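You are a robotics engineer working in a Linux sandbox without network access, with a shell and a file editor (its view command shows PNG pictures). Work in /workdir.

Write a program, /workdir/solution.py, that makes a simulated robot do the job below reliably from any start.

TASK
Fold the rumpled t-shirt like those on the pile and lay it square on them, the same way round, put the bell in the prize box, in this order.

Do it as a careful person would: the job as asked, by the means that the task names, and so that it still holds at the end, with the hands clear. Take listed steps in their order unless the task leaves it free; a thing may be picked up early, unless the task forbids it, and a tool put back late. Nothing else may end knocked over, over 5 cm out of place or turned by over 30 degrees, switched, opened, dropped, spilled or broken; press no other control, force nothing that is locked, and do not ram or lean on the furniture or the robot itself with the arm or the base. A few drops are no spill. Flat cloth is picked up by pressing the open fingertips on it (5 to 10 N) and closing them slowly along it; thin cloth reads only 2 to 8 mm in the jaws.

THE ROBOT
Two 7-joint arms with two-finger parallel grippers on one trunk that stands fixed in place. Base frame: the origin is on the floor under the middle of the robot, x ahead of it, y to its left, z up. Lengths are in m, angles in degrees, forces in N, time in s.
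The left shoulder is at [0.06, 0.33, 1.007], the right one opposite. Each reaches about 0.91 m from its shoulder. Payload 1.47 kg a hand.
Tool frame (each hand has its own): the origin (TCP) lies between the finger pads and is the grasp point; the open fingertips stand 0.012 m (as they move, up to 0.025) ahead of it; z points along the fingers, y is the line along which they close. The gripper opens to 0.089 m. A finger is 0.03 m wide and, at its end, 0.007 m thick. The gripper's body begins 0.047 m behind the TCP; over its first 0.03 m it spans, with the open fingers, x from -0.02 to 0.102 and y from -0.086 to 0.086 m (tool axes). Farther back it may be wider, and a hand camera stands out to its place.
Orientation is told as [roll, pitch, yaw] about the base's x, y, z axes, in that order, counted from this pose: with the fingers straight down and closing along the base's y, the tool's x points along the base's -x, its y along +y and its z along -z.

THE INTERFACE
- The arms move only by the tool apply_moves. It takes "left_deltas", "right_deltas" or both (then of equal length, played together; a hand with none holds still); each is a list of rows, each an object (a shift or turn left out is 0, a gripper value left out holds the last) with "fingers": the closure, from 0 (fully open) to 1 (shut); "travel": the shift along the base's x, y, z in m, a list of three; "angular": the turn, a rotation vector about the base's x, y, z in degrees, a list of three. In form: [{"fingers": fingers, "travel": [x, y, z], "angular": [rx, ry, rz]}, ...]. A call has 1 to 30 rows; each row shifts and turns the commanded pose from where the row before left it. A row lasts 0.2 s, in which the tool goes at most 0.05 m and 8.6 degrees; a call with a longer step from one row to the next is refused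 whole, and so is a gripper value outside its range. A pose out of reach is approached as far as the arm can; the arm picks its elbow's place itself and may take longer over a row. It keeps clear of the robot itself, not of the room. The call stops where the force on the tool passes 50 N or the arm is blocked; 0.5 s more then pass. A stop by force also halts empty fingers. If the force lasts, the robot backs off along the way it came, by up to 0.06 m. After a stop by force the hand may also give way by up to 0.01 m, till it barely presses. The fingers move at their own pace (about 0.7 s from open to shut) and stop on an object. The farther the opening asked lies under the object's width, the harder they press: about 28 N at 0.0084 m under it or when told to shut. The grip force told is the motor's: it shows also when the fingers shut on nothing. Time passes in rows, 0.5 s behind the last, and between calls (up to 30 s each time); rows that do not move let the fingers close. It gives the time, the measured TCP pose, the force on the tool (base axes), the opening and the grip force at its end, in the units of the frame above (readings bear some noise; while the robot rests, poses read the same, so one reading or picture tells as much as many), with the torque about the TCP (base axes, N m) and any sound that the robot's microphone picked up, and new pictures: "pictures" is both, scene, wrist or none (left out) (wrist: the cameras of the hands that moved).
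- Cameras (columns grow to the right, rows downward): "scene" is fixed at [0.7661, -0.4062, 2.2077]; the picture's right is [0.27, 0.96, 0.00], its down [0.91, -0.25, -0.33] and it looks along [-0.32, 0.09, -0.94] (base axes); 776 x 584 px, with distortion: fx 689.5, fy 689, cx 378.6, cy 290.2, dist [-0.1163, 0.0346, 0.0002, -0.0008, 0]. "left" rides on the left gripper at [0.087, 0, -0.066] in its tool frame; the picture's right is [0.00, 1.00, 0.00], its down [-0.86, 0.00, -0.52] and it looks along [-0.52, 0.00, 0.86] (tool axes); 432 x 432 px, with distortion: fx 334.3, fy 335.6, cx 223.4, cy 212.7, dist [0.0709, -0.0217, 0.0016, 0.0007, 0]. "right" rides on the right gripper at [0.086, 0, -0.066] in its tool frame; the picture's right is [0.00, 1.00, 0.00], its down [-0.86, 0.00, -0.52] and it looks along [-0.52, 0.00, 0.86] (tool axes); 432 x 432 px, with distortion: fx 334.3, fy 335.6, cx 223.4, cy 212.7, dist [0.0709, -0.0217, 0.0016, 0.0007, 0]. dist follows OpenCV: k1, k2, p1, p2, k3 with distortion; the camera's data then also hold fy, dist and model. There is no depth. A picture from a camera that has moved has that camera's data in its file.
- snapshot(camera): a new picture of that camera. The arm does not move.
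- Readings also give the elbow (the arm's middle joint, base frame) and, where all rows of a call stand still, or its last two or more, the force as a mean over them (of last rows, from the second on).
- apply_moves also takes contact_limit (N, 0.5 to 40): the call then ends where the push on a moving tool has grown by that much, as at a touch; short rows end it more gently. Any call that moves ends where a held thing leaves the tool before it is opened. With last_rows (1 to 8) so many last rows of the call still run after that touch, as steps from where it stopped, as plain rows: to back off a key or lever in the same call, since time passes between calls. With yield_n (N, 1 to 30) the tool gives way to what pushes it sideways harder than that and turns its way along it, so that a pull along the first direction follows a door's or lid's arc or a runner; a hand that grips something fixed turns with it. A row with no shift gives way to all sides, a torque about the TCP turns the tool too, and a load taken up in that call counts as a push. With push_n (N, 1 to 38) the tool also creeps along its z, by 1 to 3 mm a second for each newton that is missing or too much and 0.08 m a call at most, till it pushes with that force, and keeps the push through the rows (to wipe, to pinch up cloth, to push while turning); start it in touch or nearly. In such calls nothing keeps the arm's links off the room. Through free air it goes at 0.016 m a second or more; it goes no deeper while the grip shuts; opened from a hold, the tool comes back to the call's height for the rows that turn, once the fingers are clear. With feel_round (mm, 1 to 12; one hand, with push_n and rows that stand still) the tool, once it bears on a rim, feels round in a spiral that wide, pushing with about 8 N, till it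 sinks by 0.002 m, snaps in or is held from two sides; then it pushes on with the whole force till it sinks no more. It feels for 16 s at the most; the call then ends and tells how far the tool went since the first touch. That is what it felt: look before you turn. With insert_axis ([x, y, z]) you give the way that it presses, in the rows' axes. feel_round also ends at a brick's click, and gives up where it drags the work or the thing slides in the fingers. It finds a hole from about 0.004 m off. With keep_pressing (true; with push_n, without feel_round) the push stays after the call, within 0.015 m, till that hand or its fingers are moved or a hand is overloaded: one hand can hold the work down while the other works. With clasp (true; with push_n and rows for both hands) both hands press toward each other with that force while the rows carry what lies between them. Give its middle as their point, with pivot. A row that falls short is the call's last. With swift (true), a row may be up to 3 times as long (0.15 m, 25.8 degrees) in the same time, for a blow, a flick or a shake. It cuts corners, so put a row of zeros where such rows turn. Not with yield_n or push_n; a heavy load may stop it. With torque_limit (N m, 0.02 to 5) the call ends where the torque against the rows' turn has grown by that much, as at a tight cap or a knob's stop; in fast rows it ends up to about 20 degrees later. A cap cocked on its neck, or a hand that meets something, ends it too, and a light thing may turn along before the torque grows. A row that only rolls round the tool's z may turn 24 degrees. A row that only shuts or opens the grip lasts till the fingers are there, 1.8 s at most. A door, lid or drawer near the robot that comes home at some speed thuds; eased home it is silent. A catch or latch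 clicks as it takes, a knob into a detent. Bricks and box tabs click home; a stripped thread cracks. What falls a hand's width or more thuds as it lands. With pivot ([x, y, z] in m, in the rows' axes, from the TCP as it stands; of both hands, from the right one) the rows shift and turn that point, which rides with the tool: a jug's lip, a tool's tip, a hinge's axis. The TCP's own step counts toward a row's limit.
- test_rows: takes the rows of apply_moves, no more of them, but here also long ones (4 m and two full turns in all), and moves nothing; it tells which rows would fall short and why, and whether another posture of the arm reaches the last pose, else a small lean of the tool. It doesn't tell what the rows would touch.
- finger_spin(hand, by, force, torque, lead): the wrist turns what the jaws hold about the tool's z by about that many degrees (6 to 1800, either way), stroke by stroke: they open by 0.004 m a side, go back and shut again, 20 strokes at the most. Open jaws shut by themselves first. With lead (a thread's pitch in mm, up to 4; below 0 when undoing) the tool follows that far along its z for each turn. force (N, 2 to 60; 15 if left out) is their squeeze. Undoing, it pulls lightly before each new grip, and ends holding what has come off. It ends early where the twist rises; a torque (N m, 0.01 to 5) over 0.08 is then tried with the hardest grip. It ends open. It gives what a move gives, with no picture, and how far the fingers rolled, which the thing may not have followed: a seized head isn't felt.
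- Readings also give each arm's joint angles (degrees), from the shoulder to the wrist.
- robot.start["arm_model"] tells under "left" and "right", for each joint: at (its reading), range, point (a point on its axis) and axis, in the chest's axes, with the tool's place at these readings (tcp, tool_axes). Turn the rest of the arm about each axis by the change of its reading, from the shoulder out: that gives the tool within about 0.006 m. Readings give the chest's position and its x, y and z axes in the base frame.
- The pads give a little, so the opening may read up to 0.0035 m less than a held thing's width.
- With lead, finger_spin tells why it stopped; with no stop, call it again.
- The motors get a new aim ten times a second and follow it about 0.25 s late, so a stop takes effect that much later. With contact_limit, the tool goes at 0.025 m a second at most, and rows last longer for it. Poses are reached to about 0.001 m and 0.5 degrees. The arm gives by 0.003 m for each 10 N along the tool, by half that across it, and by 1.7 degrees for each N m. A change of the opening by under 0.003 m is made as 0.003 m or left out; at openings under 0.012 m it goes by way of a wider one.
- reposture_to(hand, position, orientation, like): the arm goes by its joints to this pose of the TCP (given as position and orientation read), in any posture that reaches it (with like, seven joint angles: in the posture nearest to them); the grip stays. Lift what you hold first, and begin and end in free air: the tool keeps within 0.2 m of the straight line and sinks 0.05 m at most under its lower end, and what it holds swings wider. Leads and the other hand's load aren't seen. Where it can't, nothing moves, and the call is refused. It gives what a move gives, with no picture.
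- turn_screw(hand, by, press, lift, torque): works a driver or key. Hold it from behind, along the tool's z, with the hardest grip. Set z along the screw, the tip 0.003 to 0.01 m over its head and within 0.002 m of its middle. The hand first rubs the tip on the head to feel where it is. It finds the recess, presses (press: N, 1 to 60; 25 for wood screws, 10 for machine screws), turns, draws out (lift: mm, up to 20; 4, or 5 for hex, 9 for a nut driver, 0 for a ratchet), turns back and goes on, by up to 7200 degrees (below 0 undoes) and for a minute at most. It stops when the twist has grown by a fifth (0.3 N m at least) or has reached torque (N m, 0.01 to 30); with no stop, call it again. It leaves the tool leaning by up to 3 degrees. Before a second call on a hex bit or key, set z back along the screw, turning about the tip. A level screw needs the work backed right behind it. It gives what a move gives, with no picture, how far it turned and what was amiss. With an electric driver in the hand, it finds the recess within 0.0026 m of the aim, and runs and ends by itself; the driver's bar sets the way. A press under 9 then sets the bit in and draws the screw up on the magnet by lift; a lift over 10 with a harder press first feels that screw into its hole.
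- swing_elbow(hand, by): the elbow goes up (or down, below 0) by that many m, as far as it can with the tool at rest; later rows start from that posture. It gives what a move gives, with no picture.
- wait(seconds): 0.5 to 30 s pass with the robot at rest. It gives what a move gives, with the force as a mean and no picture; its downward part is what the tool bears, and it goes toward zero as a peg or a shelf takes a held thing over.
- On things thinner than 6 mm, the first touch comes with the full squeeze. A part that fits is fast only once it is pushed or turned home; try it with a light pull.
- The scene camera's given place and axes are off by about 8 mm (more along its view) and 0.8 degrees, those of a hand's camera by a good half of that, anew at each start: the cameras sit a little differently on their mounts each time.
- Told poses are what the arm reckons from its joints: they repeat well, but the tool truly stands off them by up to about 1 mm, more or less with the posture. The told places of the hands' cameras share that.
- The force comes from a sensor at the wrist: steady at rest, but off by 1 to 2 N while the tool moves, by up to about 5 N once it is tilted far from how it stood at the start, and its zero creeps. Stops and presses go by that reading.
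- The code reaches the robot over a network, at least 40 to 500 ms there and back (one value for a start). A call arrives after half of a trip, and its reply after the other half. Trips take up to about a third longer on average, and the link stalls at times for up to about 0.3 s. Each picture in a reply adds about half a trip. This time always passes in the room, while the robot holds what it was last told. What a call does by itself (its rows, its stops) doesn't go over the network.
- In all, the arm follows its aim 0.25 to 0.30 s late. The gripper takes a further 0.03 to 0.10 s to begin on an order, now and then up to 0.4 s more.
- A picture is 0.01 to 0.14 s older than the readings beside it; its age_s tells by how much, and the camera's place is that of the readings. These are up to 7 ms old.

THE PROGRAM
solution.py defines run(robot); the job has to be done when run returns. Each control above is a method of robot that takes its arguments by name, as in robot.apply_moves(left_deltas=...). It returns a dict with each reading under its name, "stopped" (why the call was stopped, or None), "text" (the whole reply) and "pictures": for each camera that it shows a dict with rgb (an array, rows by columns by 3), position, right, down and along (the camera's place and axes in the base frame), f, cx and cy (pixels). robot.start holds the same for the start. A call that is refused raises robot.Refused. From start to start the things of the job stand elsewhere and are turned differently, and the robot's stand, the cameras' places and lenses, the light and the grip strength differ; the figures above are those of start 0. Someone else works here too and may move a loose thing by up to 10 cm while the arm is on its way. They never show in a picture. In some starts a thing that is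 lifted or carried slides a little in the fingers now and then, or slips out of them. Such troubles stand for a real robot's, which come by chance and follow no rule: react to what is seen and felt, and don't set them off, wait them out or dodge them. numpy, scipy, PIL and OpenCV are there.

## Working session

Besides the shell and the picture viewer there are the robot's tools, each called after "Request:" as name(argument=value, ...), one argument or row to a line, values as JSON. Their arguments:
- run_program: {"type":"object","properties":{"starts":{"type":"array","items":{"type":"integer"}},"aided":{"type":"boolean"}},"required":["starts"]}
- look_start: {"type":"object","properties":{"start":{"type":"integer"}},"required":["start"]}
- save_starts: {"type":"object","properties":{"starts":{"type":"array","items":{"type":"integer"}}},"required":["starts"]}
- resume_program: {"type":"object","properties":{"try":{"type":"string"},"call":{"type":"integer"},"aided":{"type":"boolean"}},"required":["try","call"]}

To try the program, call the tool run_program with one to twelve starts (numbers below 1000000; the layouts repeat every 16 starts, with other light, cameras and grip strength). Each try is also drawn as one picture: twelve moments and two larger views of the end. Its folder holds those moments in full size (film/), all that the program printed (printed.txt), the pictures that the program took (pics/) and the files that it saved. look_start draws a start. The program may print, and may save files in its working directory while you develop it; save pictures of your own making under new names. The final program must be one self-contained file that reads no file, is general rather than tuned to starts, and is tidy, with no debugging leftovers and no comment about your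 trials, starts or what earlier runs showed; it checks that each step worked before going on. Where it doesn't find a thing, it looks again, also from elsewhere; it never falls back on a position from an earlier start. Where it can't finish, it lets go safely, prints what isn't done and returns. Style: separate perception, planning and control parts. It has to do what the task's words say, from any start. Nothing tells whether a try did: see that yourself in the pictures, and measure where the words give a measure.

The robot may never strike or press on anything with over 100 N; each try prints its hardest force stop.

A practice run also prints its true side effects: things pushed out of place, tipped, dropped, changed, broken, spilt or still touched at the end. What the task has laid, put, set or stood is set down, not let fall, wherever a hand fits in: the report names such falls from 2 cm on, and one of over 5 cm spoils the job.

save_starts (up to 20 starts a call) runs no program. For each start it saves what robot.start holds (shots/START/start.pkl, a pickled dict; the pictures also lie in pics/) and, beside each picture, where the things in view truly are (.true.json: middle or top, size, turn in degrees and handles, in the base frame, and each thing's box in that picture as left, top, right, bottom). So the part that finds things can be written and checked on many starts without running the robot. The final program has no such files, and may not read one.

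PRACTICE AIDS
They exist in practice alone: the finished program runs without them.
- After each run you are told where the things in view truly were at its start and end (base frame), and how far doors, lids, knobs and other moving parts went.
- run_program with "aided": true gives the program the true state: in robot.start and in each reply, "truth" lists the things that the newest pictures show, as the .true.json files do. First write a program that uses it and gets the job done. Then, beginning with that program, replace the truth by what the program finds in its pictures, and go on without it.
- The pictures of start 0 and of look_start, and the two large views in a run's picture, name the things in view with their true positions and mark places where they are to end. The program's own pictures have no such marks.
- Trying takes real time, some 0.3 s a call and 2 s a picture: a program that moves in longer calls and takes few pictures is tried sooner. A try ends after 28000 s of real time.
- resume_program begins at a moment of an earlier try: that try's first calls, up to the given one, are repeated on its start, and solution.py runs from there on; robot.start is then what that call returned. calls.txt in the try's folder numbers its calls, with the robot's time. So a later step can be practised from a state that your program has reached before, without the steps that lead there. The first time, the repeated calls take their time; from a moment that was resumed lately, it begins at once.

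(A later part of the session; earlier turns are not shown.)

```bash
cd /workdir/dev; ls; ls src; wc -l src/*; cat mk.sh; ls ../runs 2>/dev/null | tail; ls /workdir
```

```text
base.py
belldata.py
drift.py
e1.py
e2.py
e3.py
e4.py
e5.py
e6.py
e7.py
e8.py
e9.py
ed.py
exp
fake.py
fin.py
flare.py
head.py
hov.py
last.sh
lib.py
mk.sh
mont.py
ort.py
pk.py
plantest.py
prim.py
prof.py
pv.py
q.py
rv.py
sc.py
src
src_016
src_022
src_024
src_025
st.py
util.py
verd.py
vis.py
vv.py
1_base.py
2_see.py
3_plan.py
4_ctrl.py
5_task.py
9_dev.py
  128 src/1_base.py
  439 src/2_see.py
  463 src/3_plan.py
  268 src/4_ctrl.py
  292 src/5_task.py
   51 src/9_dev.py
 1641 total
#!/bin/bash
# mk.sh [extra files]: development build with the logging wrapper;  mk.sh final: the plain program
cd /workdir/dev/src
if [ "$1" = final ]; then cat [1-5]_*.py | grep -v "# DEV" > ../../solution.py; else cat [1-5]_*.py "$@" 9_dev.py > ../../solution.py; fi
python3 -m py_compile ../../solution.py; date
026_start85
026_start86
026_start88
026_start89
026_start92
026_start93
026_start95
027_start85
028_start85
029_start85
__pycache__
dev
pics
runs
shots
solution.py
start0
```

```bash
cd /workdir/dev; cat src/1_base.py src/2_see.py
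```

```text
"""Fold a rumpled t-shirt, lay it on the pile, then put the bell in the prize box.

The shirt is spread out by hanging it from its corners and laying it down again.
Each fold is made by pinching the cloth on the fold line, lifting it, and laying
it down so that the flap trails underneath. The last fold is laid straight on the
pile. That takes both hands, so where the pile stands too far to one side, its
board is slid within reach first and slid back afterwards.

A hand's pose is an array [x, y, z, facing, lean, roll]: the place of the shut
fingertips, the bearing of the hand's camera, the tilt of the fingers toward that
bearing, and their tilt to the left of it.
"""
import itertools
from dataclasses import dataclass, replace

import cv2
import numpy as np
from scipy import ndimage, optimize
from scipy.spatial.transform import Rotation

# ----------------------------------------------------------------------------
# Robot, things and geometry
# ----------------------------------------------------------------------------

HANDS = ("left", "right")
SIDE = {"left": 1, "right": -1}
SHOULDER = {hand: np.array([0.06, 0.33 * SIDE[hand], 1.007]) for hand in HANDS}
FULL_OPENING = 0.0887
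FINGER_WIDTH = 0.03
TIP_AHEAD = 0.024                    # shut fingertips ahead of the TCP
WRIST_BEHIND, WRIST_ASIDE = 0.271, 0.076   # wrist joint, from the fingertips
WRIST_RANGE = (0.15, 0.633)          # its usable distances from the shoulder
FACING_RANGE = 140.0                 # of the camera, from straight outward
CAMERA_IN_HAND = np.array([0.087, 0.0, -0.066 - TIP_AHEAD])
CAMERA_LEAN = 31.0                   # lean at which the camera looks straight down

TABLE_Z = 0.74
BOARD_Z = TABLE_Z + 0.017
PILE_Z = BOARD_Z + 0.041
FOLDED_Z = PILE_Z + 0.012            # of the outline of a shirt laid on the pile
RIM_Z = BOARD_Z + 0.035
BELL_MIDDLE = 0.013                  # above what it stands on
BELL_RADIUS = 0.022

# Half of the flat shirt's outline: (up from the hem, out from the middle).
SHIRT_HALF = np.array([(0.0, 0.17), (0.295, 0.17), (0.28, 0.205), (0.365, 0.25), (0.44, 0.145),
                       (0.466, 0.072), (0.478, 0.06), (0.462, 0.035), (0.457, 0.0)])
SHIRT_OUTLINE = np.r_[SHIRT_HALF, SHIRT_HALF[-2::-1] * [1, -1]]
BODY_HALF_WIDTH = 0.17
STRIP_WIDTHS = np.array([0.202, 0.186])     # at the hem and the shoulders, with both sides folded under
STRIP_WIDTH = STRIP_WIDTHS.mean()


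class Trouble(Exception):
    """A step did not work out."""


def wrap(angle):
    return (angle + 180.0) % 360.0 - 180.0


def length(v):
    return np.linalg.norm(v, axis=-1)


def unit(v):
    return v / np.maximum(length(v), 1e-9)[..., None]


def bearing(v):
    return np.degrees(np.arctan2(v[..., 1], v[..., 0]))


def heading(angle):
    return np.stack([np.cos(np.radians(angle)), np.sin(np.radians(angle))], -1)


def vector(*parts):
    """Scalars or arrays, broadcast together, as the components of a vector."""
    return np.stack(np.broadcast_arrays(*parts), -1).astype(float)


def at_height(xy, z):
    return vector(xy[..., 0], xy[..., 1], z)


def rectangle(size):
    return np.asarray(size) / 2 * [(1, 1), (1, -1), (-1, -1), (-1, 1)]


def make_pose(tip, facing, lean=0.0, roll=0.0):
    return vector(tip[..., 0], tip[..., 1], tip[..., 2], facing, lean, roll)


def outward(hand, point):
    """The bearing of a point from the hand's shoulder."""
    return bearing(point[..., :2] - SHOULDER[hand][:2])


def tool_axes(pose):
    """The tool's axes as the columns of a matrix."""
    angles = (pose[..., [3, 5, 4]] * [1, 1, -1]).reshape(-1, 3)
    turned = Rotation.from_euler("ZXY", angles, degrees=True).as_matrix()
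    return (turned * [1, -1, -1]).reshape(pose.shape[:-1] + (3, 3))


def tip_setback(opening):
    """How far the fingertips draw back as their linkage opens."""
    return TIP_AHEAD + 0.03 - np.sqrt(0.055 ** 2 - (opening / 2 - 0.0089) ** 2)


@dataclass
class Frame:
    """Level axes, or many of them: u points along the bearing, v to its left."""
    origin: np.ndarray
    angle: np.ndarray

    def to_world(self, uv):
        uv = np.asarray(uv, float)
        return (self.origin + uv[..., :1] * heading(self.angle)
                + uv[..., 1:] * heading(self.angle + 90.0))

    def to_local(self, xy):
        return (xy - self.origin) @ np.array([heading(self.angle), heading(self.angle + 90.0)]).T

    def __getitem__(self, index):
        return Frame(self.origin[index], self.angle[index])


# ----------------------------------------------------------------------------
# Perception
# ----------------------------------------------------------------------------

CELL = 0.002
GRID_ORIGIN = np.array([0.1, -1.1])
GRID_SHAPE = (550, 1100)             # rows run along +x, columns along +y
TABLE_TINT = np.array([0.82, 1.0, 0.86])


def cell_places(mask):
    return np.argwhere(mask) * CELL + GRID_ORIGIN


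def cell_mask(corners):
    outline = np.round((corners - GRID_ORIGIN) / CELL)[:, ::-1].astype(np.int32)
    return cv2.fillPoly(np.zeros(GRID_SHAPE, np.uint8), [outline], 1) > 0


def sample(grid, xy):
    """The values of a grid at places on the table."""
    index = np.moveaxis((xy - GRID_ORIGIN) / CELL, -1, 0)
    return ndimage.map_coordinates(grid, index, output=float, order=1, mode="nearest")


def depth_inside(mask):
    return cv2.distanceTransform(mask.astype(np.uint8), cv2.DIST_L2, 5) * CELL


def signed_depth(mask):
    return depth_inside(mask) - depth_inside(~mask)


def grown(mask, by):
    return depth_inside(~mask) <= by


def opened(mask, radius):
    return grown(depth_inside(mask) > radius, radius)


def blobs(mask, least_area):
    """The connected parts of a mask, holes filled, largest first."""
    labels, _ = ndimage.label(mask)
    areas = np.bincount(labels.ravel())[1:] * CELL ** 2
    return [ndimage.binary_fill_holes(labels == i + 1)
            for i in np.argsort(-areas) if areas[i] >= least_area]


def bounding_box(points):
    """The frame at the middle of the smallest rectangle round the points, and its size."""
    middle, size, angle = cv2.minAreaRect((points * 1000).astype(np.float32))
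    return Frame(np.array(middle) / 1000, angle), np.array(size) / 1000


def pixel_of(picture, points):
    """Where points, given from the camera's place, show in its picture."""
    seen = points @ np.array([picture["right"], picture["down"], picture["along"]]).T
    depth = np.maximum(seen[..., 2], 1e-3)
    x, y = seen[..., 0] / depth, seen[..., 1] / depth
    k1, k2, p1, p2, k3 = picture.get("dist", np.zeros(5))
    r2 = np.minimum(x * x + y * y, 1.5)
    gain = 1 + r2 * (k1 + r2 * (k2 + r2 * k3))
    column = (x * gain + 2 * p1 * x * y + p2 * (r2 + 2 * x * x)) * picture["f"]
    row = (y * gain + p1 * (r2 + 2 * y * y) + 2 * p2 * x * y) * picture.get("fy", picture["f"])
    pixels = vector(column + picture["cx"], row + picture["cy"])
    pixels[r2 >= 1.5] = -10
    return pixels.astype(np.float32)


def clear_of_fingers(shape):
    """The part of a hand camera's picture that its open fingers leave free."""
    clear = np.ones(shape, np.uint8)
    finger = np.array([(0.0, 0.71), (0.05, 0.62), (0.22, 0.62), (0.28, 0.85), (0.23, 1.0), (0.0, 1.0)])
    for outline in (finger, finger * [-1, 1] + [1, 0]):
        cv2.fillPoly(clear, [(outline * shape[::-1]).astype(np.int32)], 0)
    return clear


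class TopView:
    """A picture redrawn on a level plane, its colours balanced on the green table."""

    def __init__(self, picture, z, from_hand=True, error=(0.0, 0.0)):
        self.picture, self.z, self.from_hand, self.error = picture, z, from_hand, error
        self.eye = picture["position"] - np.array(error) @ [picture["right"], picture["down"]]
        places = np.moveaxis(np.indices(GRID_SHAPE), 0, -1) * CELL + GRID_ORIGIN
        pixels = pixel_of(picture, at_height(places, z) - self.eye)
        rgb = cv2.GaussianBlur(np.asarray(picture["rgb"], np.float32), (0, 0), 0.7) + 2.0
        clear = clear_of_fingers(rgb.shape[:2]) if from_hand else np.ones(rgb.shape[:2], np.uint8)
        self.seen = cv2.remap(clear, pixels, None, cv2.INTER_NEAREST) > 0
        rgb = cv2.remap(rgb, pixels, None, cv2.INTER_LINEAR, borderMode=cv2.BORDER_REPLICATE)
        r, g, b = np.moveaxis(rgb, -1, 0)
        greenish = self.seen & (g * g > 1.15 * r * b) & (r < 1.1 * g) & (b > 0.55 * g) & (g > 25)
        table = np.median(rgb[greenish], axis=0) if greenish.any() else 128 * TABLE_TINT
        self.rgb = (rgb * TABLE_TINT / table).astype(np.float32)

    def at(self, z):
        return TopView(self.picture, z, self.from_hand, self.error)

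    def table(self):
        r, g, b = np.moveaxis(cv2.GaussianBlur(self.rgb, (0, 0), 1.0), -1, 0)
        return self.seen & (g * g > 1.18 * r * b) & (r < 0.96 * g) & (r > 0.65 * g) & (b > 0.68 * g) & (g > 0.25)

    def yellow(self):
        r, g, b = np.moveaxis(self.rgb, -1, 0)
        return self.seen & (b < 0.48 * g) & (r > 0.8 * g) & (r < 1.7 * g) & (r > 0.25)

    def blue(self):
        r, g, b = np.moveaxis(self.rgb, -1, 0)
        return self.seen & (b > 1.2 * g) & (b > 1.6 * r)

    def red(self):
        r, g, _ = np.moveaxis(self.rgb, -1, 0)
        return self.seen & (r > 2.0 * g) & (r > 0.4)

    def wood(self):
        r, g, b = np.moveaxis(self.rgb, -1, 0)
        return opened(self.seen & (r > 0.98 * g) & (b > 0.52 * g) & (b < 0.84 * g) & (g > 0.5), 0.008)

    def ground(self):
        """What the bell may stand on."""
        return self.table() | self.wood() | self.blue()

    def garments(self, region=True):
        return blobs(opened(self.yellow() & region, 0.004), 0.012)


def camera_error(views, place):
    """How far a hand's camera is off, along its picture's right and down.

    The views look straight down from one point, turned against each other: the
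    error turns with the camera, while the garment at the place stays put.
    """
    middles = [hull_places(garment_near(view, place)).mean(axis=0) for view in views]
    axes = [np.array([view.picture["right"][:2], view.picture["down"][:2]]).T for view in views]
    error = np.linalg.solve(axes[0] - axes[1], middles[0] - middles[1])
    return error if length(error) < 0.025 else np.zeros(2)


def hull_of(mask):
    hull = cv2.convexHull(cv2.findNonZero(mask.astype(np.uint8)))
    return cv2.fillConvexPoly(np.zeros(mask.shape, np.uint8), hull, 1) > 0


def hull_places(mask):
    return cell_places(hull_of(mask))


def garment_near(view, place, within=0.15):
    found = [(length(cell_places(mask) - place).min(), i, mask) for i, mask in enumerate(view.garments())]
    if not found or min(found)[0] > within:
        raise Trouble("no shirt is in view where one was expected")
    return min(found)[2]


def ink_places(view, mask):
    """Where the print on a shirt's front shows."""
    _, g, b = np.moveaxis(view.rgb, -1, 0)
    inner = depth_inside(mask) > 0.012
    return cell_places(inner & (b / g > np.median((b / g)[mask]) + 0.14) & (b > 0.9 * np.median(b[mask])))


def print_place(ink):
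    """The u of the print's upper edge and the v of its middle."""
    least, most = np.percentile(ink, (3, 97), axis=0)
    return np.array([most[0], (least[1] + most[1]) / 2])


@dataclass
class Pile:
    """The folded shirts and their board; u points toward the collars."""
    frame: Frame
    size: np.ndarray
    board: Frame
    board_size: np.ndarray
    print_top: float                 # its u

    def board_mask(self):
        return cell_mask(self.board.to_world(rectangle(self.board_size)))


def box_along(points, toward):
    """The bounding box, with u along whichever of its axes lies nearest to a bearing."""
    frame, size = bounding_box(points)
    quarters = int(round(wrap(toward - frame.angle) / 90))
    return Frame(frame.origin, wrap(frame.angle + 90 * quarters)), np.roll(size, quarters)


def extent(frame, mask):
    """The least and the greatest (u, v) of a mask."""
    local = frame.to_local(cell_places(mask))
    return np.array([local.min(axis=0), local.max(axis=0)])


def find_pile(view, place):
    top = view.at(PILE_Z - 0.012)
    mask = hull_of(garment_near(top, place))
    points, ink = cell_places(mask), ink_places(top, mask)
    if len(ink) < 50:
        raise Trouble("the print on the pile is not to be seen")
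    low = view.at(BOARD_Z)
    labels, _ = ndimage.label(opened(low.seen & ~low.table(), 0.03))
    base = labels == np.bincount(labels[mask]).argmax()
    board, board_size = box_along(cell_places(base), bearing(points.mean(axis=0) - ink.mean(axis=0)))
    least, most = extent(board, mask)
    frame = Frame(board.to_world((least + most) / 2), board.angle)
    return Pile(frame, most - least, board, board_size, print_place(frame.to_local(ink))[0])


def overhang(view, pile):
    """How far cloth reaches past the pile's edges, as [[near, right], [far, left]]."""
    return np.abs(extent(pile.frame, garment_near(view, pile.frame.origin))) - pile.size / 2


def lies_square(view, pile):
    """Whether the pile has kept its size and edges, with nothing sticking out and a print in its place on top."""
    mask = garment_near(view, pile.frame.origin)
    bulk, ink = opened(mask, 0.025), pile.frame.to_local(ink_places(view, mask))
    if not bulk.any() or len(ink) < 150:
        return False
    beyond = overhang(view, pile)
    sticking_out = np.abs(extent(pile.frame, mask) - extent(pile.frame, bulk)).max()
    print_off = np.abs(print_place(ink) - (pile.print_top, 0.0)).max()
    print("VERDICT beyond", (beyond * 1000).round().astype(int).tolist(), "out", round(sticking_out * 1000), "ink", len(ink), round(print_off * 1000))  # DEV
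    return beyond.max() < 0.02 and beyond.sum(axis=0).max() < 0.025 and sticking_out < 0.015 and print_off < 0.025


class Room:
    """Maps of how far each place lies inside the free table, and how far from the things on it."""

    def __init__(self, free):
        self.free = free
        self.for_cloth = signed_depth(free)
        self.for_hands = signed_depth(free | (depth_inside(hull_of(free)) < 0.02))


def pattern_points(folded, spacing=0.008):
    """Points that cover the flat shirt with the given sides (+1, -1) folded under."""
    outline = (SHIRT_OUTLINE * 1000).astype(np.float32)
    grid = itertools.product(np.arange(spacing / 2, 0.5, spacing), np.arange(-31.5, 32) * spacing)
    return np.array([(u, v) for u, v in grid if all(side * v < STRIP_WIDTH / 2 for side in folded)
                     and cv2.pointPolygonTest(outline, (u * 1000, v * 1000), False) > 0]), spacing ** 2


class Shirt:
    """The loose shirt as it lies, and the flat pattern that fits it best.

    Its frame starts in the middle of the hem, with u toward the collar.
    """
    PRINT_MIDDLE = (0.3, 0.0)

    def __init__(self, view, mask):
        self.mask, self.points = mask, cell_places(mask)
        self.middle, self.area = self.points.mean(axis=0), len(self.points) * CELL ** 2
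        self.whole = bool(view.seen[grown(mask, 0.006)].all())
        self.depth, self.ink = signed_depth(mask), ink_places(view, mask)
        self.match, self.folded, self.frame = max(map(self.fit, [(), (1,), (-1,), (1, -1)]), key=lambda f: f[0])
        self.local = self.frame.to_local(self.points)
        on_chest = length(self.frame.to_local(self.ink) - self.PRINT_MIDDLE) < 0.09
        self.face_up = on_chest.sum() > 150
        self.hull = cv2.convexHull((self.points * 1000).astype(np.float32))[:, 0].astype(float) / 1000
        self.hem = self.find_hem()

    def fit(self, folded):
        pattern, point_area = pattern_points(folded)
        centre = pattern.mean(axis=0)
        both = len(pattern) * point_area + self.area

        def frame_of(guess):
            return Frame(Frame(self.middle + guess[:2] / 200, guess[2]).to_world(-centre), guess[2])

        def overlap(guess):
            inside = np.clip(sample(self.depth, frame_of(guess).to_world(pattern)) / 0.012 + 0.5, 0, 1)
            return inside.sum() * point_area / (both - inside.sum() * point_area)

        def print_off(guess):
            if len(self.ink) < 150:
                return 0.0
            return length(frame_of(guess).to_world(self.PRINT_MIDDLE) - np.median(self.ink, axis=0))

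        first = max(vector(0, 0, np.arange(-180, 180, 6)), key=lambda g: overlap(g) - 0.5 * print_off(g))
        best = optimize.minimize(lambda g: -overlap(g), first, method="Nelder-Mead",
                                 options={"initial_simplex": first + 2 * np.eye(4, 3), "xatol": 0.1})
        return -best.fun, folded, frame_of(best.x)

    def straying(self, corners):
        """How far a line through these places strays from the outline."""
        return np.abs(sample(self.depth, np.linspace(corners[:-1], corners[1:], 12))).max()

    def find_hem(self):
        """The hem's left and right corner if the lower body lies flat, else None."""
        def misfit(corners):
            up = 0.14 * heading(bearing(corners[1] - corners[0]) + 90)
            return self.straying(np.array([corners[0] + up, *corners, corners[1] + up]))

        pairs = [pair for pair in itertools.permutations(self.hull, 2) if 0.3 < length(pair[1] - pair[0]) < 0.38]
        best = min(pairs, key=misfit, default=None)
        return np.array(best) if best and misfit(best) < 0.025 else None

    def lies_flat(self):
        top_edge = self.frame.to_world(SHIRT_OUTLINE[SHIRT_OUTLINE[:, 0] > 0.4])
        return not self.folded and self.match > 0.85 and self.hem is not None and self.straying(top_edge) < 0.03

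    def is_even_strip(self):
        """Whether the side folds run as planned, with the collar between them.

        The tip of a sleeve may show beside them: it swings inward when the strip is lifted.
        """
        heights = np.linspace(0.03, 0.41, 20)
        edges = ndimage.median_filter([self.edge(side, heights) for side in (1, -1)], (1, 5), mode="nearest")
        half_widths = np.interp(heights, (0.0, 0.45), STRIP_WIDTHS / 2)
        print("   strip", (1000 * (np.abs(edges) - half_widths)[:, ::3]).round().tolist(), round(self.collar_v(), 3), np.ptp(self.local[:, 0]).round(3))  # DEV
        return np.abs(np.abs(edges) - half_widths).max() < 0.018 and abs(self.collar_v()) < 0.018

    def ends_at(self, v):
        """The u of the hem and of the top edge on a line along the shirt."""
        u = self.local[np.abs(self.local[:, 1] - v) < 0.003, 0]
        return (u.min(), u.max()) if len(u) else (0.0, 0.0)

    def edge(self, side, heights):
        """The v of a side's edge at these u."""
        return [side * (side * self.local[np.abs(self.local[:, 0] - u) < 0.003, 1]).max(initial=0) for u in heights]

    def side_line(self, side, first, last):
        """The v of a side's edge as a linear function of u, fitted between two heights."""
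        heights = np.linspace(first, last, 20)
        return np.poly1d(np.polyfit(heights, self.edge(side, heights), 1))

    def collar_v(self):
        """The middle of the collar, from the notch that it makes in the top edge."""
        across = np.linspace(-0.078, 0.078, 40)
        notch = np.interp(np.abs(across), SHIRT_HALF[:3:-1, 1], SHIRT_HALF[:3:-1, 0])
        places = np.arange(-0.12, 0.12, 0.002)
        top = [self.ends_at(v)[1] for v in places]

        def misfit(shift):
            rest = np.interp(across + shift, places, top) - notch
            return np.abs(rest - np.polyval(np.polyfit(across, rest, 1), across)).mean()

        return min(np.linspace(-0.04, 0.04, 81), key=misfit)

    def corners(self, count):
        """So many points of the outline, as far from each other as can be."""
        sets = np.array(list(itertools.combinations(self.hull, count)))
        return sets[length(sets - np.roll(sets, 1, axis=1)).prod(axis=1).argmax()]

    def sleeve_tips(self):
        """The tips of the sleeves if the shirt lies doubled along a diagonal, else None."""
        corners = self.corners(3)
        sides = length(corners - np.roll(corners, 1, axis=0))
        side, across, diagonal = np.argsort(sides)
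        if 0.28 < sides[side] < 0.43 and sides[across] > 0.45 and sides[diagonal] > 0.49:
            return corners[[across, across - 1]]
        return None

    def farthest_from(self, places):
        return self.hull[length(self.hull[:, None] - places).min(axis=1).argmax()]

    def right_sleeve_tip(self):
        """The tip of the sleeve that is on the right when the shirt lies face up."""
        return self.points[length(self.local - (0.375, -0.29 if self.face_up else 0.29)).argmin()]

    def loose_end(self):
        """The point that sticks out farthest from the bulk of the cloth."""
        bulk = opened(self.mask, min(0.05, 0.8 * self.depth.max()))
        return self.points[depth_inside(~bulk)[self.mask].argmax()]

    def bite(self, tip, size):
        """The middle of the cloth within some distance of a tip."""
        return self.points[length(self.points - tip) < size].mean(axis=0)


def disc_mean(mask, inner, outer):
    radius = length(np.moveaxis(np.indices((41, 41)) - 20, 0, -1)) * CELL
    kernel = np.clip((outer - radius) / CELL + 0.5, 0, 1) * (radius >= inner)
    return cv2.filter2D(mask.astype(np.float32), -1, (kernel / kernel.sum()).astype(np.float32))


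def bell_colours(view):
    """Masks of the brass dome's colour: alone, with the underside's black, and with its grey in a glare."""
    r, g, b = np.moveaxis(view.rgb, -1, 0)
    brass = (b < 0.56 * g) & (r > 0.9 * g) & (r < 2.0 * g)
    neutral = (r > 0.88 * g) & (r < 1.6 * g)
    return view.seen & [brass, brass | neutral & (g < 0.5), brass | neutral & (g < 0.85)]


def find_bell(view, region):
    """The middle of a round spot of the bell's size and colours, or None.

    Parts of the robot are dark too, so a dark spot counts for less the less ground surrounds it.
    """
    ground = disc_mean(view.ground(), 0.028, 0.04)
    scores = [disc_mean(mask, 0, BELL_RADIUS) - disc_mean(mask | ~view.seen, 0.026, 0.034) - doubt * (1.15 - ground)
              for mask, doubt in zip(bell_colours(view) & grown(region, 0.015), (0.0, 0.35, 0.45))]
    score = np.max(scores, axis=0) * (region & (ground > 0.3))
    if score.max() < 0.55:
        return None
    labels, _ = ndimage.label(score > score.max() - 0.08)
    return cell_places(labels == labels.flat[score.argmax()]).mean(axis=0)


def bell_is_still_at(view, place):
    return sample(disc_mean(view.ground(), 0, BELL_RADIUS), place[None])[0] < 0.33


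def find_boards(view):
    """The mask of the wooden boards, with the corners that things on them hide."""
    boxes = [bounding_box(cell_places(mask)) for mask in blobs(view.at(BOARD_Z).wood(), 0.004)]
    return np.any([cell_mask(frame.to_world(rectangle(size))) for frame, size in boxes], axis=0)


def find_box(view):
    """The frame and size of the blue prize box, with u along its length, or None."""
    for mask in blobs(opened(view.blue(), 0.003), 0.005):
        frame, size = bounding_box(cell_places(mask))
        if 0.08 < size.min() and size.max() < 0.19 and view.seen[grown(mask, 0.004)].all():
            return Frame(frame.origin, frame.angle + 90 * size.argmax()), np.sort(size)[::-1]
    return None


def spot_pile(view):
    """Roughly where a well-filled yellow rectangle lies, or None."""
    for mask in view.garments():
        frame, size = bounding_box(cell_places(mask))
        if size.min() > 0.17 and size.max() < 0.3 and mask.sum() * CELL ** 2 > 0.82 * size.prod():
            return frame.origin
    return None


def loose_garment(view, pile):
    """The mask of the largest garment that is not on the pile's board, or None."""
    return next(iter(view.garments(~pile.board_mask())), None)


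def spot_shirt(view, pile):
    mask = loose_garment(view, pile)
    return None if mask is None else cell_places(mask).mean(axis=0)
```

```bash
cd /workdir/dev; cat src/3_plan.py
```

```text
# ----------------------------------------------------------------------------
# Planning
# ----------------------------------------------------------------------------

TRAVEL_Z = TABLE_Z + 0.17
OUT_OF_REACH = 500.0                 # stands in for the tilt where none would do
PLEAT = 0.018                        # cloth drawn in from either side by a pinch on a fold line
EDGE_BITE = 0.016                    # from the hem or the shoulder to such a pinch
HALF_FOLD_SPANS = (0.08, 0.092)      # between the fingertips at the last pinch, and on the pile
CLOSE_LEAN = 22.0                    # that makes room for hands so close together
GRADUAL_RISE = ((0.0, 0.0), (0.2, 0.4), (0.47, 0.8), (0.74, 1.0))     # shares of the way and of the height
STRAIGHT_RISE = ((0.0, 0.0), (0.0, 0.9), (0.35, 1.0), (0.7, 1.0))
CREASE_ENDS = (0.008, 0.456)         # u of the hands along a taut side fold
COLLAR_BEARING = -45.0               # of a flat shirt that lies handy for folding
NUDGE_OPENING = 0.05                 # of the fingers that square the shirt up
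GRASP_GAP = 0.004                    # of the fingertips above what the bell stands on
LEFT_AND_RIGHT = np.array([0.5, -0.5])
DEBUG = {}  # DEV


def raised(pose):
    return np.r_[pose[:2], max(pose[2], TRAVEL_Z), pose[3:]]


def park_pose(hand):
    facing = 65.0 * SIDE[hand]
    return make_pose(SHOULDER[hand] + at_height(0.4 * heading(facing), 0.07), facing)


def nearer_hand(place):
    return "left" if place[1] > 0 else "right"


def look_pose(hand, place, height, turn=0.0):
    """The pose from which the hand's camera looks straight down with the place in view."""
    facing = outward(hand, place)
    radius = np.clip(length(place - SHOULDER[hand][:2]) - 0.12 * height, 0.42, 0.56)
    eye = at_height(SHOULDER[hand][:2] + radius * heading(facing), TABLE_Z + height)
    pose = make_pose(eye, facing + turn, CAMERA_LEAN)
    pose[:3] -= tool_axes(pose) @ CAMERA_IN_HAND
    return pose


def reach_cone(hand, tip):
    """The way from the shoulder to the tip, and the least and greatest angle of the fingers to it."""
    offset = tip - SHOULDER[hand]
    distance, link = length(offset), np.hypot(WRIST_BEHIND, WRIST_ASIDE)
    near, far = ((distance ** 2 + link ** 2 - limit ** 2) / (2 * distance * link) for limit in WRIST_RANGE)
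    bend = np.arctan2(WRIST_ASIDE, WRIST_BEHIND)
    least, most = (np.where(cos < 1, bend + np.arccos(np.clip(cos, -1, 1)), 0.0) for cos in (near, far))
    return unit(offset), least, most


def tilted_into_reach(hand, poses):
    """The poses, tilted as little as their reach asks for, and by how many degrees."""
    way, least, most = reach_cone(hand, poses[..., :3])
    fingers = tool_axes(poses)[..., 2]
    cos = np.sum(fingers * way, axis=-1)
    angle = np.clip(np.arccos(np.clip(cos, -1, 1)), least, most)
    new = way * np.cos(angle)[..., None] + unit(fingers - way * cos[..., None]) * np.sin(angle)[..., None]
    ahead, aside = (np.sum(new[..., :2] * heading(poses[..., 3] + turn), axis=-1) for turn in (0, 90))
    lean, roll = np.degrees([np.arcsin(np.clip(ahead, -1, 1)), np.arctan2(aside, -new[..., 2])])
    tilt = np.degrees(np.arccos(np.clip(np.sum(new * fingers, axis=-1), -1, 1)))
    return make_pose(poses, poses[..., 3], lean, roll), np.where(most > 0, tilt, OUT_OF_REACH)


def leant_into_reach(hand, poses):
    """As tilted_into_reach, but so that the two fingertips stay level."""
    way, least, most = reach_cone(hand, poses[..., None, :3])
    leans = np.arange(-CLOSE_LEAN, 43.0, 2.0)
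    fingers = at_height(heading(poses[..., 3:4]) * np.sin(np.radians(leans))[:, None], -np.cos(np.radians(leans)))
    angle = np.arccos(np.clip(np.sum(fingers * way, axis=-1), -1, 1))
    lacking = np.abs(angle - np.clip(angle, least, most))
    tilt = np.where(lacking > 0, OUT_OF_REACH * (1 + lacking), np.abs(leans - poses[..., 4:5]))
    return make_pose(poses, poses[..., 3], leans[tilt.argmin(axis=-1)]), tilt.min(axis=-1)


def arm_balls(hand, poses):
    """The centres of balls that stand for the hand, its camera, the wrist and the arm."""
    in_hand = np.array([(0, 0, -0.09), (0.06, 0, -0.1), (0, 0, -0.18), (0, 0, -WRIST_BEHIND)])
    axes = tool_axes(poses)
    balls = poses[..., None, :3] + in_hand @ np.swapaxes(axes, -1, -2)
    back, fingers = SHOULDER[hand] - balls[..., -1, :], axes[..., 2]
    wrist = balls[..., -1, :] + WRIST_ASIDE * unit(back - fingers * np.sum(back * fingers, -1, keepdims=True))
    rise = np.sqrt(np.maximum(0.325 ** 2 - length(wrist - SHOULDER[hand]) ** 2 / 4, 0))
    elbow = (wrist + SHOULDER[hand]) / 2 + vector(0, 0, rise)
    forearm = np.linspace(wrist, elbow, 3, endpoint=False, axis=-2)
    upper_arm = np.linspace(elbow, SHOULDER[hand], 3, axis=-2)
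    return np.concatenate([balls, forearm, upper_arm], axis=-2).astype(np.float32)


def crowding(left_balls, right_balls):
    """The cost of the two arms coming close to each other."""
    radii = np.array([0.03, 0.03, 0.042, 0.05, 0.055, 0.05, 0.045, 0.055, 0.06, 0.08], np.float32)
    gaps = length(left_balls[..., :, None, :] - right_balls[..., None, :, :]) - radii[:, None] - radii
    return (np.maximum(0.045 - gaps.min(axis=(-1, -2)), 0) / 0.013) ** 2


def grazing(room, poses):
    """The cost of the fingers or the gripper's body coming near things as high as the pile."""
    half = np.array([(0.015, 0.037, -0.01), (-0.015, 0.037, -0.01), (0, 0.06, -0.04), (0.102, 0.03, -0.066)])
    points = poses[..., None, :3] + np.r_[half, half * [1, -1, 1]] @ np.swapaxes(tool_axes(poses), -1, -2)
    gaps = np.maximum(sample(room.for_hands, points[..., :2]), points[..., 2] - PILE_Z)
    return (np.maximum(0.01 - gaps.min(axis=-1), 0) / 0.004) ** 2


@dataclass
class Style:
    """How the hands are held in one kind of lift."""
    twists: tuple = (0, 180)         # of the camera from the line between the hands; these pinch along it
    lean: float = 0.0                # of the wrists away from each other
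    leeway: float = 45.0             # by which the lean may well differ
    splay: float = 0.0               # further lean after the pinch; with None the hands straighten up
    trail: tuple = (0,)              # tilt of the fingers away from the robot, step by step


SPREADING = Style(twists=(0, 60, 120, 180, 240, 300), splay=None)
CREASING = Style()
STACKING = Style(lean=CLOSE_LEAN, leeway=8.0, splay=5.0, trail=(0, 0, 20, 38, 52, 50, 45, 40, 40))


@dataclass
class Hold:
    """The poses of the hands from the pinch to letting go, for one or many candidates."""
    tracks: dict
    cost: np.ndarray

    def __getitem__(self, index):
        return Hold({hand: track[index] for hand, track in self.tracks.items()}, self.cost[index])


def orient_hand(hand, tips, facing, style, along, room):
    """A hand's poses along tracks of its tips, and what they cost."""
    facing = np.unwrap(facing, period=360)
    facing = facing - 360 * np.round((facing - outward(hand, tips)).mean(axis=-1, keepdims=True) / 360)
    inward = along * SIDE[hand]
    wanted = make_pose(tips, facing, inward * style.lean, np.multiply(style.trail, along))
    pinch, pinch_tilt = leant_into_reach(hand, wanted[:, :1])
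    farther = tips[:, 0] + 0.02 * unit(tips[:, 0] - SHOULDER[hand])
    barely_reached = leant_into_reach(hand, make_pose(farther, facing[:, 0]))[1] >= OUT_OF_REACH
    if style.splay is not None:
        wanted[..., 4] = pinch[..., 4] + inward * style.splay
    carried, tilt = tilted_into_reach(hand, wanted[:, 1:])
    wound = np.abs(facing - outward(hand, tips)).max(axis=-1)
    end, end_axes = carried[:, -1], tool_axes(carried[:, -1])
    camera_low = np.maximum(TABLE_Z + 0.065 - end[:, 2] - end_axes[:, 2] @ CAMERA_IN_HAND, 0) / 0.002
    wrist_low = np.maximum(TABLE_Z + 0.19 - end[:, 2] + end_axes[:, 2, 2] * WRIST_BEHIND, 0) / 0.005
    near_trunk = (np.maximum(0.21 - tips[..., 0].min(axis=-1), 0) / 0.02) ** 2
    cost = ((pinch_tilt[:, 0] / style.leeway) ** 2 + (tilt.max(axis=-1) / 70) ** 2 + (tilt[:, -1] / 35) ** 2
            + (wound / FACING_RANGE) ** 12 + 2.0 * barely_reached + camera_low + wrist_low + near_trunk
            + grazing(room, pinch[:, 0]) + grazing(room, end))
    return np.concatenate([pinch, carried], axis=1), cost


def plan_hold(tips, style, room, extra=0.0, hands=HANDS):
    """The best poses for tracks of fingertips, given as (hand, candidate, step, xyz).

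    The extra cost of each candidate is added to that of its poses.
    """
    line = bearing(tips[1] - tips[0]) if len(hands) == 2 else outward(*hands, *tips)
    options = {hand: [] for hand in hands}
    for (hand, track), twist in itertools.product(zip(hands, tips), style.twists):
        along = np.cos(np.radians(twist))
        poses, cost = orient_hand(hand, track, line + twist, style, along, room)
        options[hand].append((poses, cost + 0.3 * (1 - along ** 2), arm_balls(hand, poses)))
    pairings = list(itertools.product(*options.values()))
    costs = np.array([sum(option[1] for option in pairing) for pairing in pairings])
    if len(hands) == 2:
        costs += [crowding(one[2], other[2]).max(axis=-1) for one, other in pairings]
    best, each = costs.argmin(axis=0), np.arange(costs.shape[1])
    return Hold({hand: np.array([pairing[i][0] for pairing in pairings])[best, each]
                 for i, hand in enumerate(hands)}, costs.min(axis=0) + extra)


def covering_points(corners, spacing=0.04):
    """Points along an outline, and along a smaller copy inside it."""
    corners = np.asarray(corners, float)
    rim = np.concatenate([np.linspace(a, b, int(length(b - a) / spacing) + 1, endpoint=False)
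                          for a, b in zip(corners, np.roll(corners, -1, axis=0))])
    return np.r_[rim, (rim[::2] + rim.mean(axis=0)) / 2]


def cramping(room, sites, corners):
    """The cost of an outline, laid at each site, coming near things or the table's edge."""
    gaps = sample(room.for_cloth, sites[:, None].to_world(covering_points(corners)))
    return (np.maximum(0.025 - gaps.min(axis=-1), 0) / 0.02) ** 3


def likely_sites(cost_of, grips, angles, count):
    """For each angle, so many sites that cost little and have each set of grips in reach; and their costs."""
    places = np.mgrid[0.24:0.9:0.02, -0.6:0.7:0.02].reshape(2, -1).T
    origins, costs = [], []
    for angle in angles:
        sites = Frame(places, np.full(len(places), angle))
        cost = cost_of(sites)
        best = np.argsort(cost + sum(straining(sites.to_world(each[:, None])) for each in grips))[:count]
        origins.append(places[best])
        costs.append(cost[best])
    return Frame(np.concatenate(origins), np.repeat(angles, count)), np.concatenate(costs)


def straining(places):
    """A rough cost of reaching one or two places, whichever hand takes which."""
    return np.min([sum((length(place - SHOULDER[hand][:2]) / 0.75) ** 10 for hand, place in zip(hands, places))
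                   for hands in itertools.permutations(HANDS, len(places))], axis=0)


def off_middle(sites, uv):
    """A slight cost that keeps the work where both hands reach it easily."""
    return (length(sites.to_world(uv) - [0.5, 0.0]) / 0.3) ** 2


def part_way(start, end, share):
    """The places of the hands on their way. Two turn about their middle without crossing the arms."""
    before, after = start - start.mean(axis=0), end - end.mean(axis=0)
    own_side = np.array([[90.0], [-90.0]])[:len(start)]
    first, last = wrap(bearing(before) - own_side), wrap(bearing(after) - own_side)
    radius = length(before) + share * (length(after) - length(before))
    middle = (start + share * (end - start)).mean(axis=0)
    return middle + radius[..., None] * heading(own_side + first + share * (last - first))


def at_span(places, span):
    """The places of the hands, moved toward or from their middle until they are so far apart."""
    middle = np.mean(places, axis=0)
    return middle + unit(places - middle) * span / 2


def table_landing(hang, drag):
    """The way down for cloth that hangs so far below the hands, as (back from its end, z)."""
    return [(hang + drag, TABLE_Z + hang + 0.02), (0.045, TABLE_Z + 0.04), (0.0, TABLE_Z + 0.012)]


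def laying_tracks(grips, ends, way, landing, level=TABLE_Z, rise=GRADUAL_RISE):
    """Fingertip places that lift cloth at the grips and lay it down trailing behind the hands.

    Grips and ends are given as (hand, candidate, xy), the result as (hand, candidate, step, xyz).
    """
    down = [at_height(ends - back * way, z) for back, z in landing]
    up = [at_height(part_way(grips, down[0][..., :2], share), level + lifted * (landing[0][1] - level))
          for share, lifted in rise]
    return np.stack(up + down, axis=-2)


def cheapest(holds):
    return min((hold[hold.cost.argmin()] for hold in holds), key=lambda hold: hold.cost)


def turned_from(wanted):
    return lambda sites: np.abs(wrap(sites.angle - wanted)) / 45


def plan_lay(grips, ends, outline, drawback, room, level=TABLE_Z):
    """Hang the shirt from one or two grips and lay it on free table.

    The ends are the grips' places in the outline that it will have. The drawback
    tells how unhandy each site is for the step that follows.
    """
    grips, ends, outline = (np.array(points, float) for points in (grips, ends, outline))
    way, line = ends[0] - outline.mean(axis=0), unit(ends[-1] - ends[0])
    way = unit(way - line * (way @ line))
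    landing = table_landing(((ends[0] - outline) @ way).max(), 0.065)

    def cost_of(sites):
        gap = sample(room.for_hands, sites.to_world(ends[:, None] + 0.02 * way)).min(axis=0)
        return (cramping(room, sites, outline) + (np.maximum(0.075 - gap, 0) / 0.015) ** 2
                + off_middle(sites, outline.mean(axis=0)))

    def hold(hands, order):
        tracks = laying_tracks(grips[::order, None], sites.to_world(ends[::order, None]),
                               heading(sites.angle + bearing(way)), landing, level)
        tracks[:, :, :-2] = at_span(tracks[:, :, :-2], length(grips[-1] - grips[0]))
        return plan_hold(tracks, SPREADING, room, cost, hands)

    sites, cost = likely_sites(cost_of, [ends], np.arange(-180.0, 180.0, 15.0), 60)
    cost += drawback(sites)
    if len(grips) == 1:
        return cheapest(hold([hand], 1) for hand in HANDS)
    return cheapest(hold(HANDS, order) for order in (1, -1))


def plan_by_one_end(grip, room, level=TABLE_Z):
    strand = [(0.02, 0.1), (-0.48, 0.14), (-0.56, 0.0), (-0.48, -0.14), (0.02, -0.1)]
    return plan_lay([grip], [(0, 0)], strand, turned_from(-90), room, level)


def plan_off_pile(view, pile, room, attempt):
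    """Take a badly laid shirt off the pile: by a part on the table if there is one, else from the top."""
    cloth = garment_near(view, pile.frame.origin)
    on_table = depth_inside(cloth & ~grown(pile.board_mask(), 0.025))
    if on_table.max() > 0.012 and attempt % 2 == 0:
        return plan_by_one_end(cell_places(on_table == on_table.max())[0], room)
    spot = [(0.0, 0.0), (0.07, 0.06), (0.07, -0.06), (-0.07, 0.06), (-0.07, -0.06)][attempt % 5]
    return plan_by_one_end(pile.frame.to_world(spot), room, PILE_Z + 0.008)


def plan_by_two_ends(shirt, tips, room):
    grips = sorted((shirt.bite(tip, 0.022) for tip in tips), key=lambda grip: -grip[1])
    drape = [(0.02, 0.28), (-0.1, 0.26), (-0.37, 0.17), (-0.37, -0.17), (-0.1, -0.26), (0.02, -0.28)]
    return plan_lay(grips, [(0, 0.265), (0, -0.265)], drape, turned_from(0), room)


def plan_by_hem(shirt, room):
    def drawback(sites):
        lines = [sites.to_world(vector((0.0, 0.47), side * STRIP_WIDTH / 2)[::order, None])
                 for side in (1, -1) for order in (1, -1)]
        lifts = [np.stack([at_height(line, TABLE_Z + up) for up in (0.0, 0.1)], axis=-2) for line in lines]
        return turned_from(COLLAR_BEARING)(sites) + np.min([plan_hold(lift, CREASING, room).cost for lift in lifts], 0)

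    frame = Frame(shirt.hem.mean(axis=0), bearing(shirt.hem[1] - shirt.hem[0]) + 90)
    lower = shirt.points[frame.to_local(shirt.points)[:, 0] < 0.1]
    grips = [shirt.bite(lower[(frame.to_local(lower) @ (-1, side)).argmax()], 0.03) for side in (1, -1)]
    return plan_lay(grips, [(0.015, 0.16), (0.015, -0.16)], SHIRT_OUTLINE, drawback, room)


def first_crease_grips(shirt, side):
    """Where to pinch a flat shirt for a side fold: at the hem and at the shoulder."""
    hem_v = shirt.side_line(side, 0.05, 0.2)(0.03) - side * (BODY_HALF_WIDTH - STRIP_WIDTHS[0] / 2)
    return crease_grips(shirt, hem_v, shirt.collar_v() + side * STRIP_WIDTHS[1] / 2)


def second_crease_grips(shirt):
    """Where to pinch for the other side fold, going by the first one and by the collar."""
    side = -shirt.folded[0]
    fold = shirt.side_line(-side, 0.03, 0.42)
    hem_v, shoulder_v = fold(CREASE_ENDS) + side * STRIP_WIDTHS
    return crease_grips(shirt, hem_v, (shoulder_v + shirt.collar_v() + side * STRIP_WIDTHS[1] / 2) / 2)


def crease_grips(shirt, hem_v, shoulder_v):
    return shirt.frame.to_world([(shirt.ends_at(hem_v)[0] + EDGE_BITE, hem_v),
                                 (shirt.ends_at(shoulder_v)[1] - EDGE_BITE, shoulder_v)])


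def half_fold_grips(shirt):
    """Where to pinch the strip for the last fold, which leaves the hem hidden under the shoulders."""
    u = (shirt.ends_at(0.0)[0] + shirt.local[:, 0].max()) / 2 - 0.005
    middle = (shirt.side_line(1, 0.03, 0.42) + shirt.side_line(-1, 0.03, 0.42)) / 2
    across = Frame(np.array([u, middle(u)]), np.degrees(middle[1]))
    return shirt.frame.to_world(across.to_world(vector(0, LEFT_AND_RIGHT * HALF_FOLD_SPANS[0])))


def plan_second_crease(grips, out, room):
    """Lift the open side by its fold line until the flap hangs free, and lay it back taut."""
    steps = [(0.0, 0.0, 0.0), (0.135 + PLEAT, 0.155, 0.02), (0.035 + PLEAT, 0.031, 0.025), (PLEAT, 0.009, 0.025)]
    tips = [at_height(at_span(grips, length(grips[1] - grips[0])[:, None] + stretch) - inward * out, TABLE_Z + up)
            for inward, up, stretch in steps]
    return plan_hold(np.stack(tips, axis=-2), CREASING, room)


def plan_half_fold(grips, piles, size, room):
    """Lift the strip by its middle, hang its ends over the pile's far edge and draw the fold to the near one."""
    far = size[0] - 0.012
    ends = vector(size[0] / 2 - far, LEFT_AND_RIGHT * HALF_FOLD_SPANS[1])
    landing = np.array([(far + 0.035, 0.26), (far + 0.02, 0.215), (far - 0.08, 0.185), (0.045, 0.048), (0.0, 0.02)])
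    tracks = laying_tracks(grips, piles.to_world(ends[:, None]), -heading(piles.angle), landing + (0, PILE_Z),
                           rise=STRAIGHT_RISE)
    return plan_hold(tracks, STACKING, room)


def plan_pile_shift(pile):
    """How far along y the pile has to slide for both hands to work over it, with some reach to spare."""
    side = np.sign(pile.frame.origin[1])
    shifts = -side * np.r_[0, np.arange(0.04, 0.7, 0.02)]
    piles = Frame(pile.frame.origin + vector(0.01, shifts + 0.02 * side), pile.frame.angle + 0 * shifts)
    grips = vector(0.5, LEFT_AND_RIGHT[:, None] * HALF_FOLD_SPANS[0])
    cost = plan_half_fold(grips, piles, pile.size, Room(np.ones(GRID_SHAPE, bool))).cost
    return shifts[np.argmin(cost + 10.0 * np.abs(shifts) + 0.3 * (shifts != 0))]


def plan_first_crease(shirt, side, pile, room):
    """Fold one side under, laying the shirt where the later folds can be made too."""
    slid = vector(0, plan_pile_shift(pile))
    board = pile.board.to_world(rectangle(pile.board_size))
    room_left = Room(room.free & ~hull_of(cell_mask(board) | cell_mask(board + slid)))
    half = STRIP_WIDTH / 2
    spread = np.r_[SHIRT_HALF[:7] * [1, -side], [(0.48, side * half), (0, side * half)]]
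    folds = [vector(CREASE_ENDS, side * (half - PLEAT)), vector(CREASE_ENDS, -side * half),
             vector(0.23, LEFT_AND_RIGHT * HALF_FOLD_SPANS[0])]

    def cost_of(sites):
        gap = sample(room.for_hands, sites.to_world(folds[0][:, None] + (0, side * 0.04))).min(axis=0)
        return (cramping(room, sites, spread) + cramping(room_left, sites, rectangle((0.49, 0.22)) + [0.24, 0])
                + (np.maximum(0.05 - gap, 0) / 0.012) ** 2 + 0.5 * off_middle(sites, (0.24, 0)))

    sites, cost = likely_sites(cost_of, folds, np.arange(-90.0, 91.0, 10.0), 100)
    ends, second, last = (sites.to_world(places[:, None]) for places in folds)
    way = heading(sites.angle + side * 90)
    piles = Frame(pile.frame.origin + slid + 0 * sites.origin, pile.frame.angle + 0 * sites.angle)
    c0 = cost  # DEV
    cost = cost + np.min([plan_second_crease(second[::order], -way, room).cost for order in (1, -1)], axis=0)
    c2 = cost - c0  # DEV
    cost = cost + plan_half_fold(last, piles, pile.size, room_left).cost
    grips = first_crease_grips(shirt, side)[:, None]
    tracks = [laying_tracks(grips[::order], ends[::order], way, table_landing(0.34, 0.035)) for order in (1, -1)]
    hs = [plan_hold(each, CREASING, room, cost) for each in tracks]; h = min(hs, key=lambda h: h.cost.min()); b = h.cost.argmin(); DEBUG[side] = dict(total=h.cost[b], site=sites[b], slid=slid, costs=[c0[b], h.cost[b] - cost[b], c2[b], (cost - c0 - c2)[b]], holds=(h[b], cheapest(plan_second_crease(second[::o, b:b + 1], -way[b:b + 1], room) for o in (1, -1)), plan_half_fold(last[:, b:b + 1], piles[b:b + 1], pile.size, room_left)[0])); return h[b]  # DEV
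    return cheapest(plan_hold(each, CREASING, room, cost) for each in tracks)


def next_step(shirt, done):
    """What to do with the shirt as it lies, given the steps that led to this.

    Each hanging lets other corners drop out: one end shows a second, two ends
    show the sleeves, and the sleeves show the hem, by which it hangs flat.
    """
    last = done[-1] if done else None
    lately = list(itertools.takewhile(lambda step: step != "by one end", reversed(done)))
    folds = len(shirt.folded) if shirt.face_up and shirt.match > 0.87 else 0
    choices = [("stack", folds == 2 and last in ("second side", "stack") and shirt.is_even_strip()),
               ("second side", folds == 1 and last in ("first side", "second side")),
               ("first side", shirt.lies_flat() and shirt.face_up),
               ("by one end", shirt.lies_flat()),
               ("by the hem", shirt.hem is not None),
               ("by the sleeves", last == "by two ends" and shirt.sleeve_tips() is not None),
               ("by two ends", last == "by one end" or shirt.area > 0.115)]
    return next((step for step, fits in choices if fits and lately.count(step) < 3), "by one end")


def plan_slide(pile, shift):
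    """A hand, and its poses before and after pushing the board's edge with the open fingertips."""
    hand = nearer_hand(pile.board.origin)
    facing = wrap(2 * pile.board.angle) / 2 - 90 * np.sign(shift)
    touch = pile.board.origin + (pile.board_size[1] / 2 + 0.013) * heading(facing)
    tips = np.array([touch + 0.015 * heading(facing), touch + (0, shift / 4), touch + (0, shift),
                     touch + (0, shift) + 0.025 * heading(facing)])
    poses, _ = leant_into_reach(hand, make_pose(at_height(tips, TABLE_Z + 0.006), facing, -10.0))
    poses[:, :3] += tip_setback(FULL_OPENING) * tool_axes(poses)[:, :, 2]
    return hand, poses


def plan_nudge(pile, side, beyond):
    """A hand, and its poses that stroke an overhanging shoulder up the pile's side and onto its top."""
    edge = pile.size[1] / 2 + FINGER_WIDTH / 2
    v, up = np.array([(beyond + 0.016, -0.01), (0.008, -0.01), (0.008, 0.007), (-0.014, 0.005), (0.015, 0.009)]).T
    tips = at_height(pile.frame.to_world(vector(0.07, side * (edge + v))), PILE_Z + up)
    hand = nearer_hand(tips[0])
    poses, tilt = tilted_into_reach(hand, make_pose(tips, pile.frame.angle + 90 * SIDE[hand]))
    poses[:, 2] += NUDGE_OPENING / 2 * np.sin(np.radians(tilt)) - tip_setback(NUDGE_OPENING)
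    return hand, poses


def plan_bell_grasp(hand, view, bell, boards):
    """The grasp whose fingers come down beside the dome, clear of its lever, the box and the boards' edges."""
    on_board = sample(signed_depth(boards), bell[None])[0] > -0.004
    in_the_way = (3.0 * grown(opened(view.at(RIM_Z).blue(), 0.006), 0.004) + 1.0 * bell_colours(view)[1]
                  + 3.0 * (not on_board) * grown(boards, 0.005))
    turns, shifts = np.mgrid[-100:101:5, -0.006:0.007:0.003].reshape(2, -1)
    grasps = Frame(bell + shifts[:, None] * heading(outward(hand, bell) + turns), outward(hand, bell) + turns)
    finger = covering_points(rectangle((0.032, 0.022)) + [0, BELL_RADIUS + 0.014], 0.004)
    blocked = sample(in_the_way, grasps[:, None].to_world(np.r_[finger, -finger])).mean(axis=1)
    best = grasps[np.argmin(blocked + np.abs(turns) / 3000 + 10 * np.abs(shifts))]
    return make_pose(at_height(best.origin, (BOARD_Z if on_board else TABLE_Z) + GRASP_GAP), best.angle)


def plan_box_place(hand, view, box):
    """The pose over the box's floor farthest from its walls and contents, the fingers across the box."""
    frame, size = box
    room = depth_inside(cell_mask(frame.to_world(rectangle(size))) & ~view.red())
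    place = cell_places(room > room.max() - 0.003).mean(axis=0)
    facing = outward(hand, place) + wrap(2 * (frame.angle - outward(hand, place))) / 2
    return make_pose(at_height(place, BOARD_Z), facing)
```

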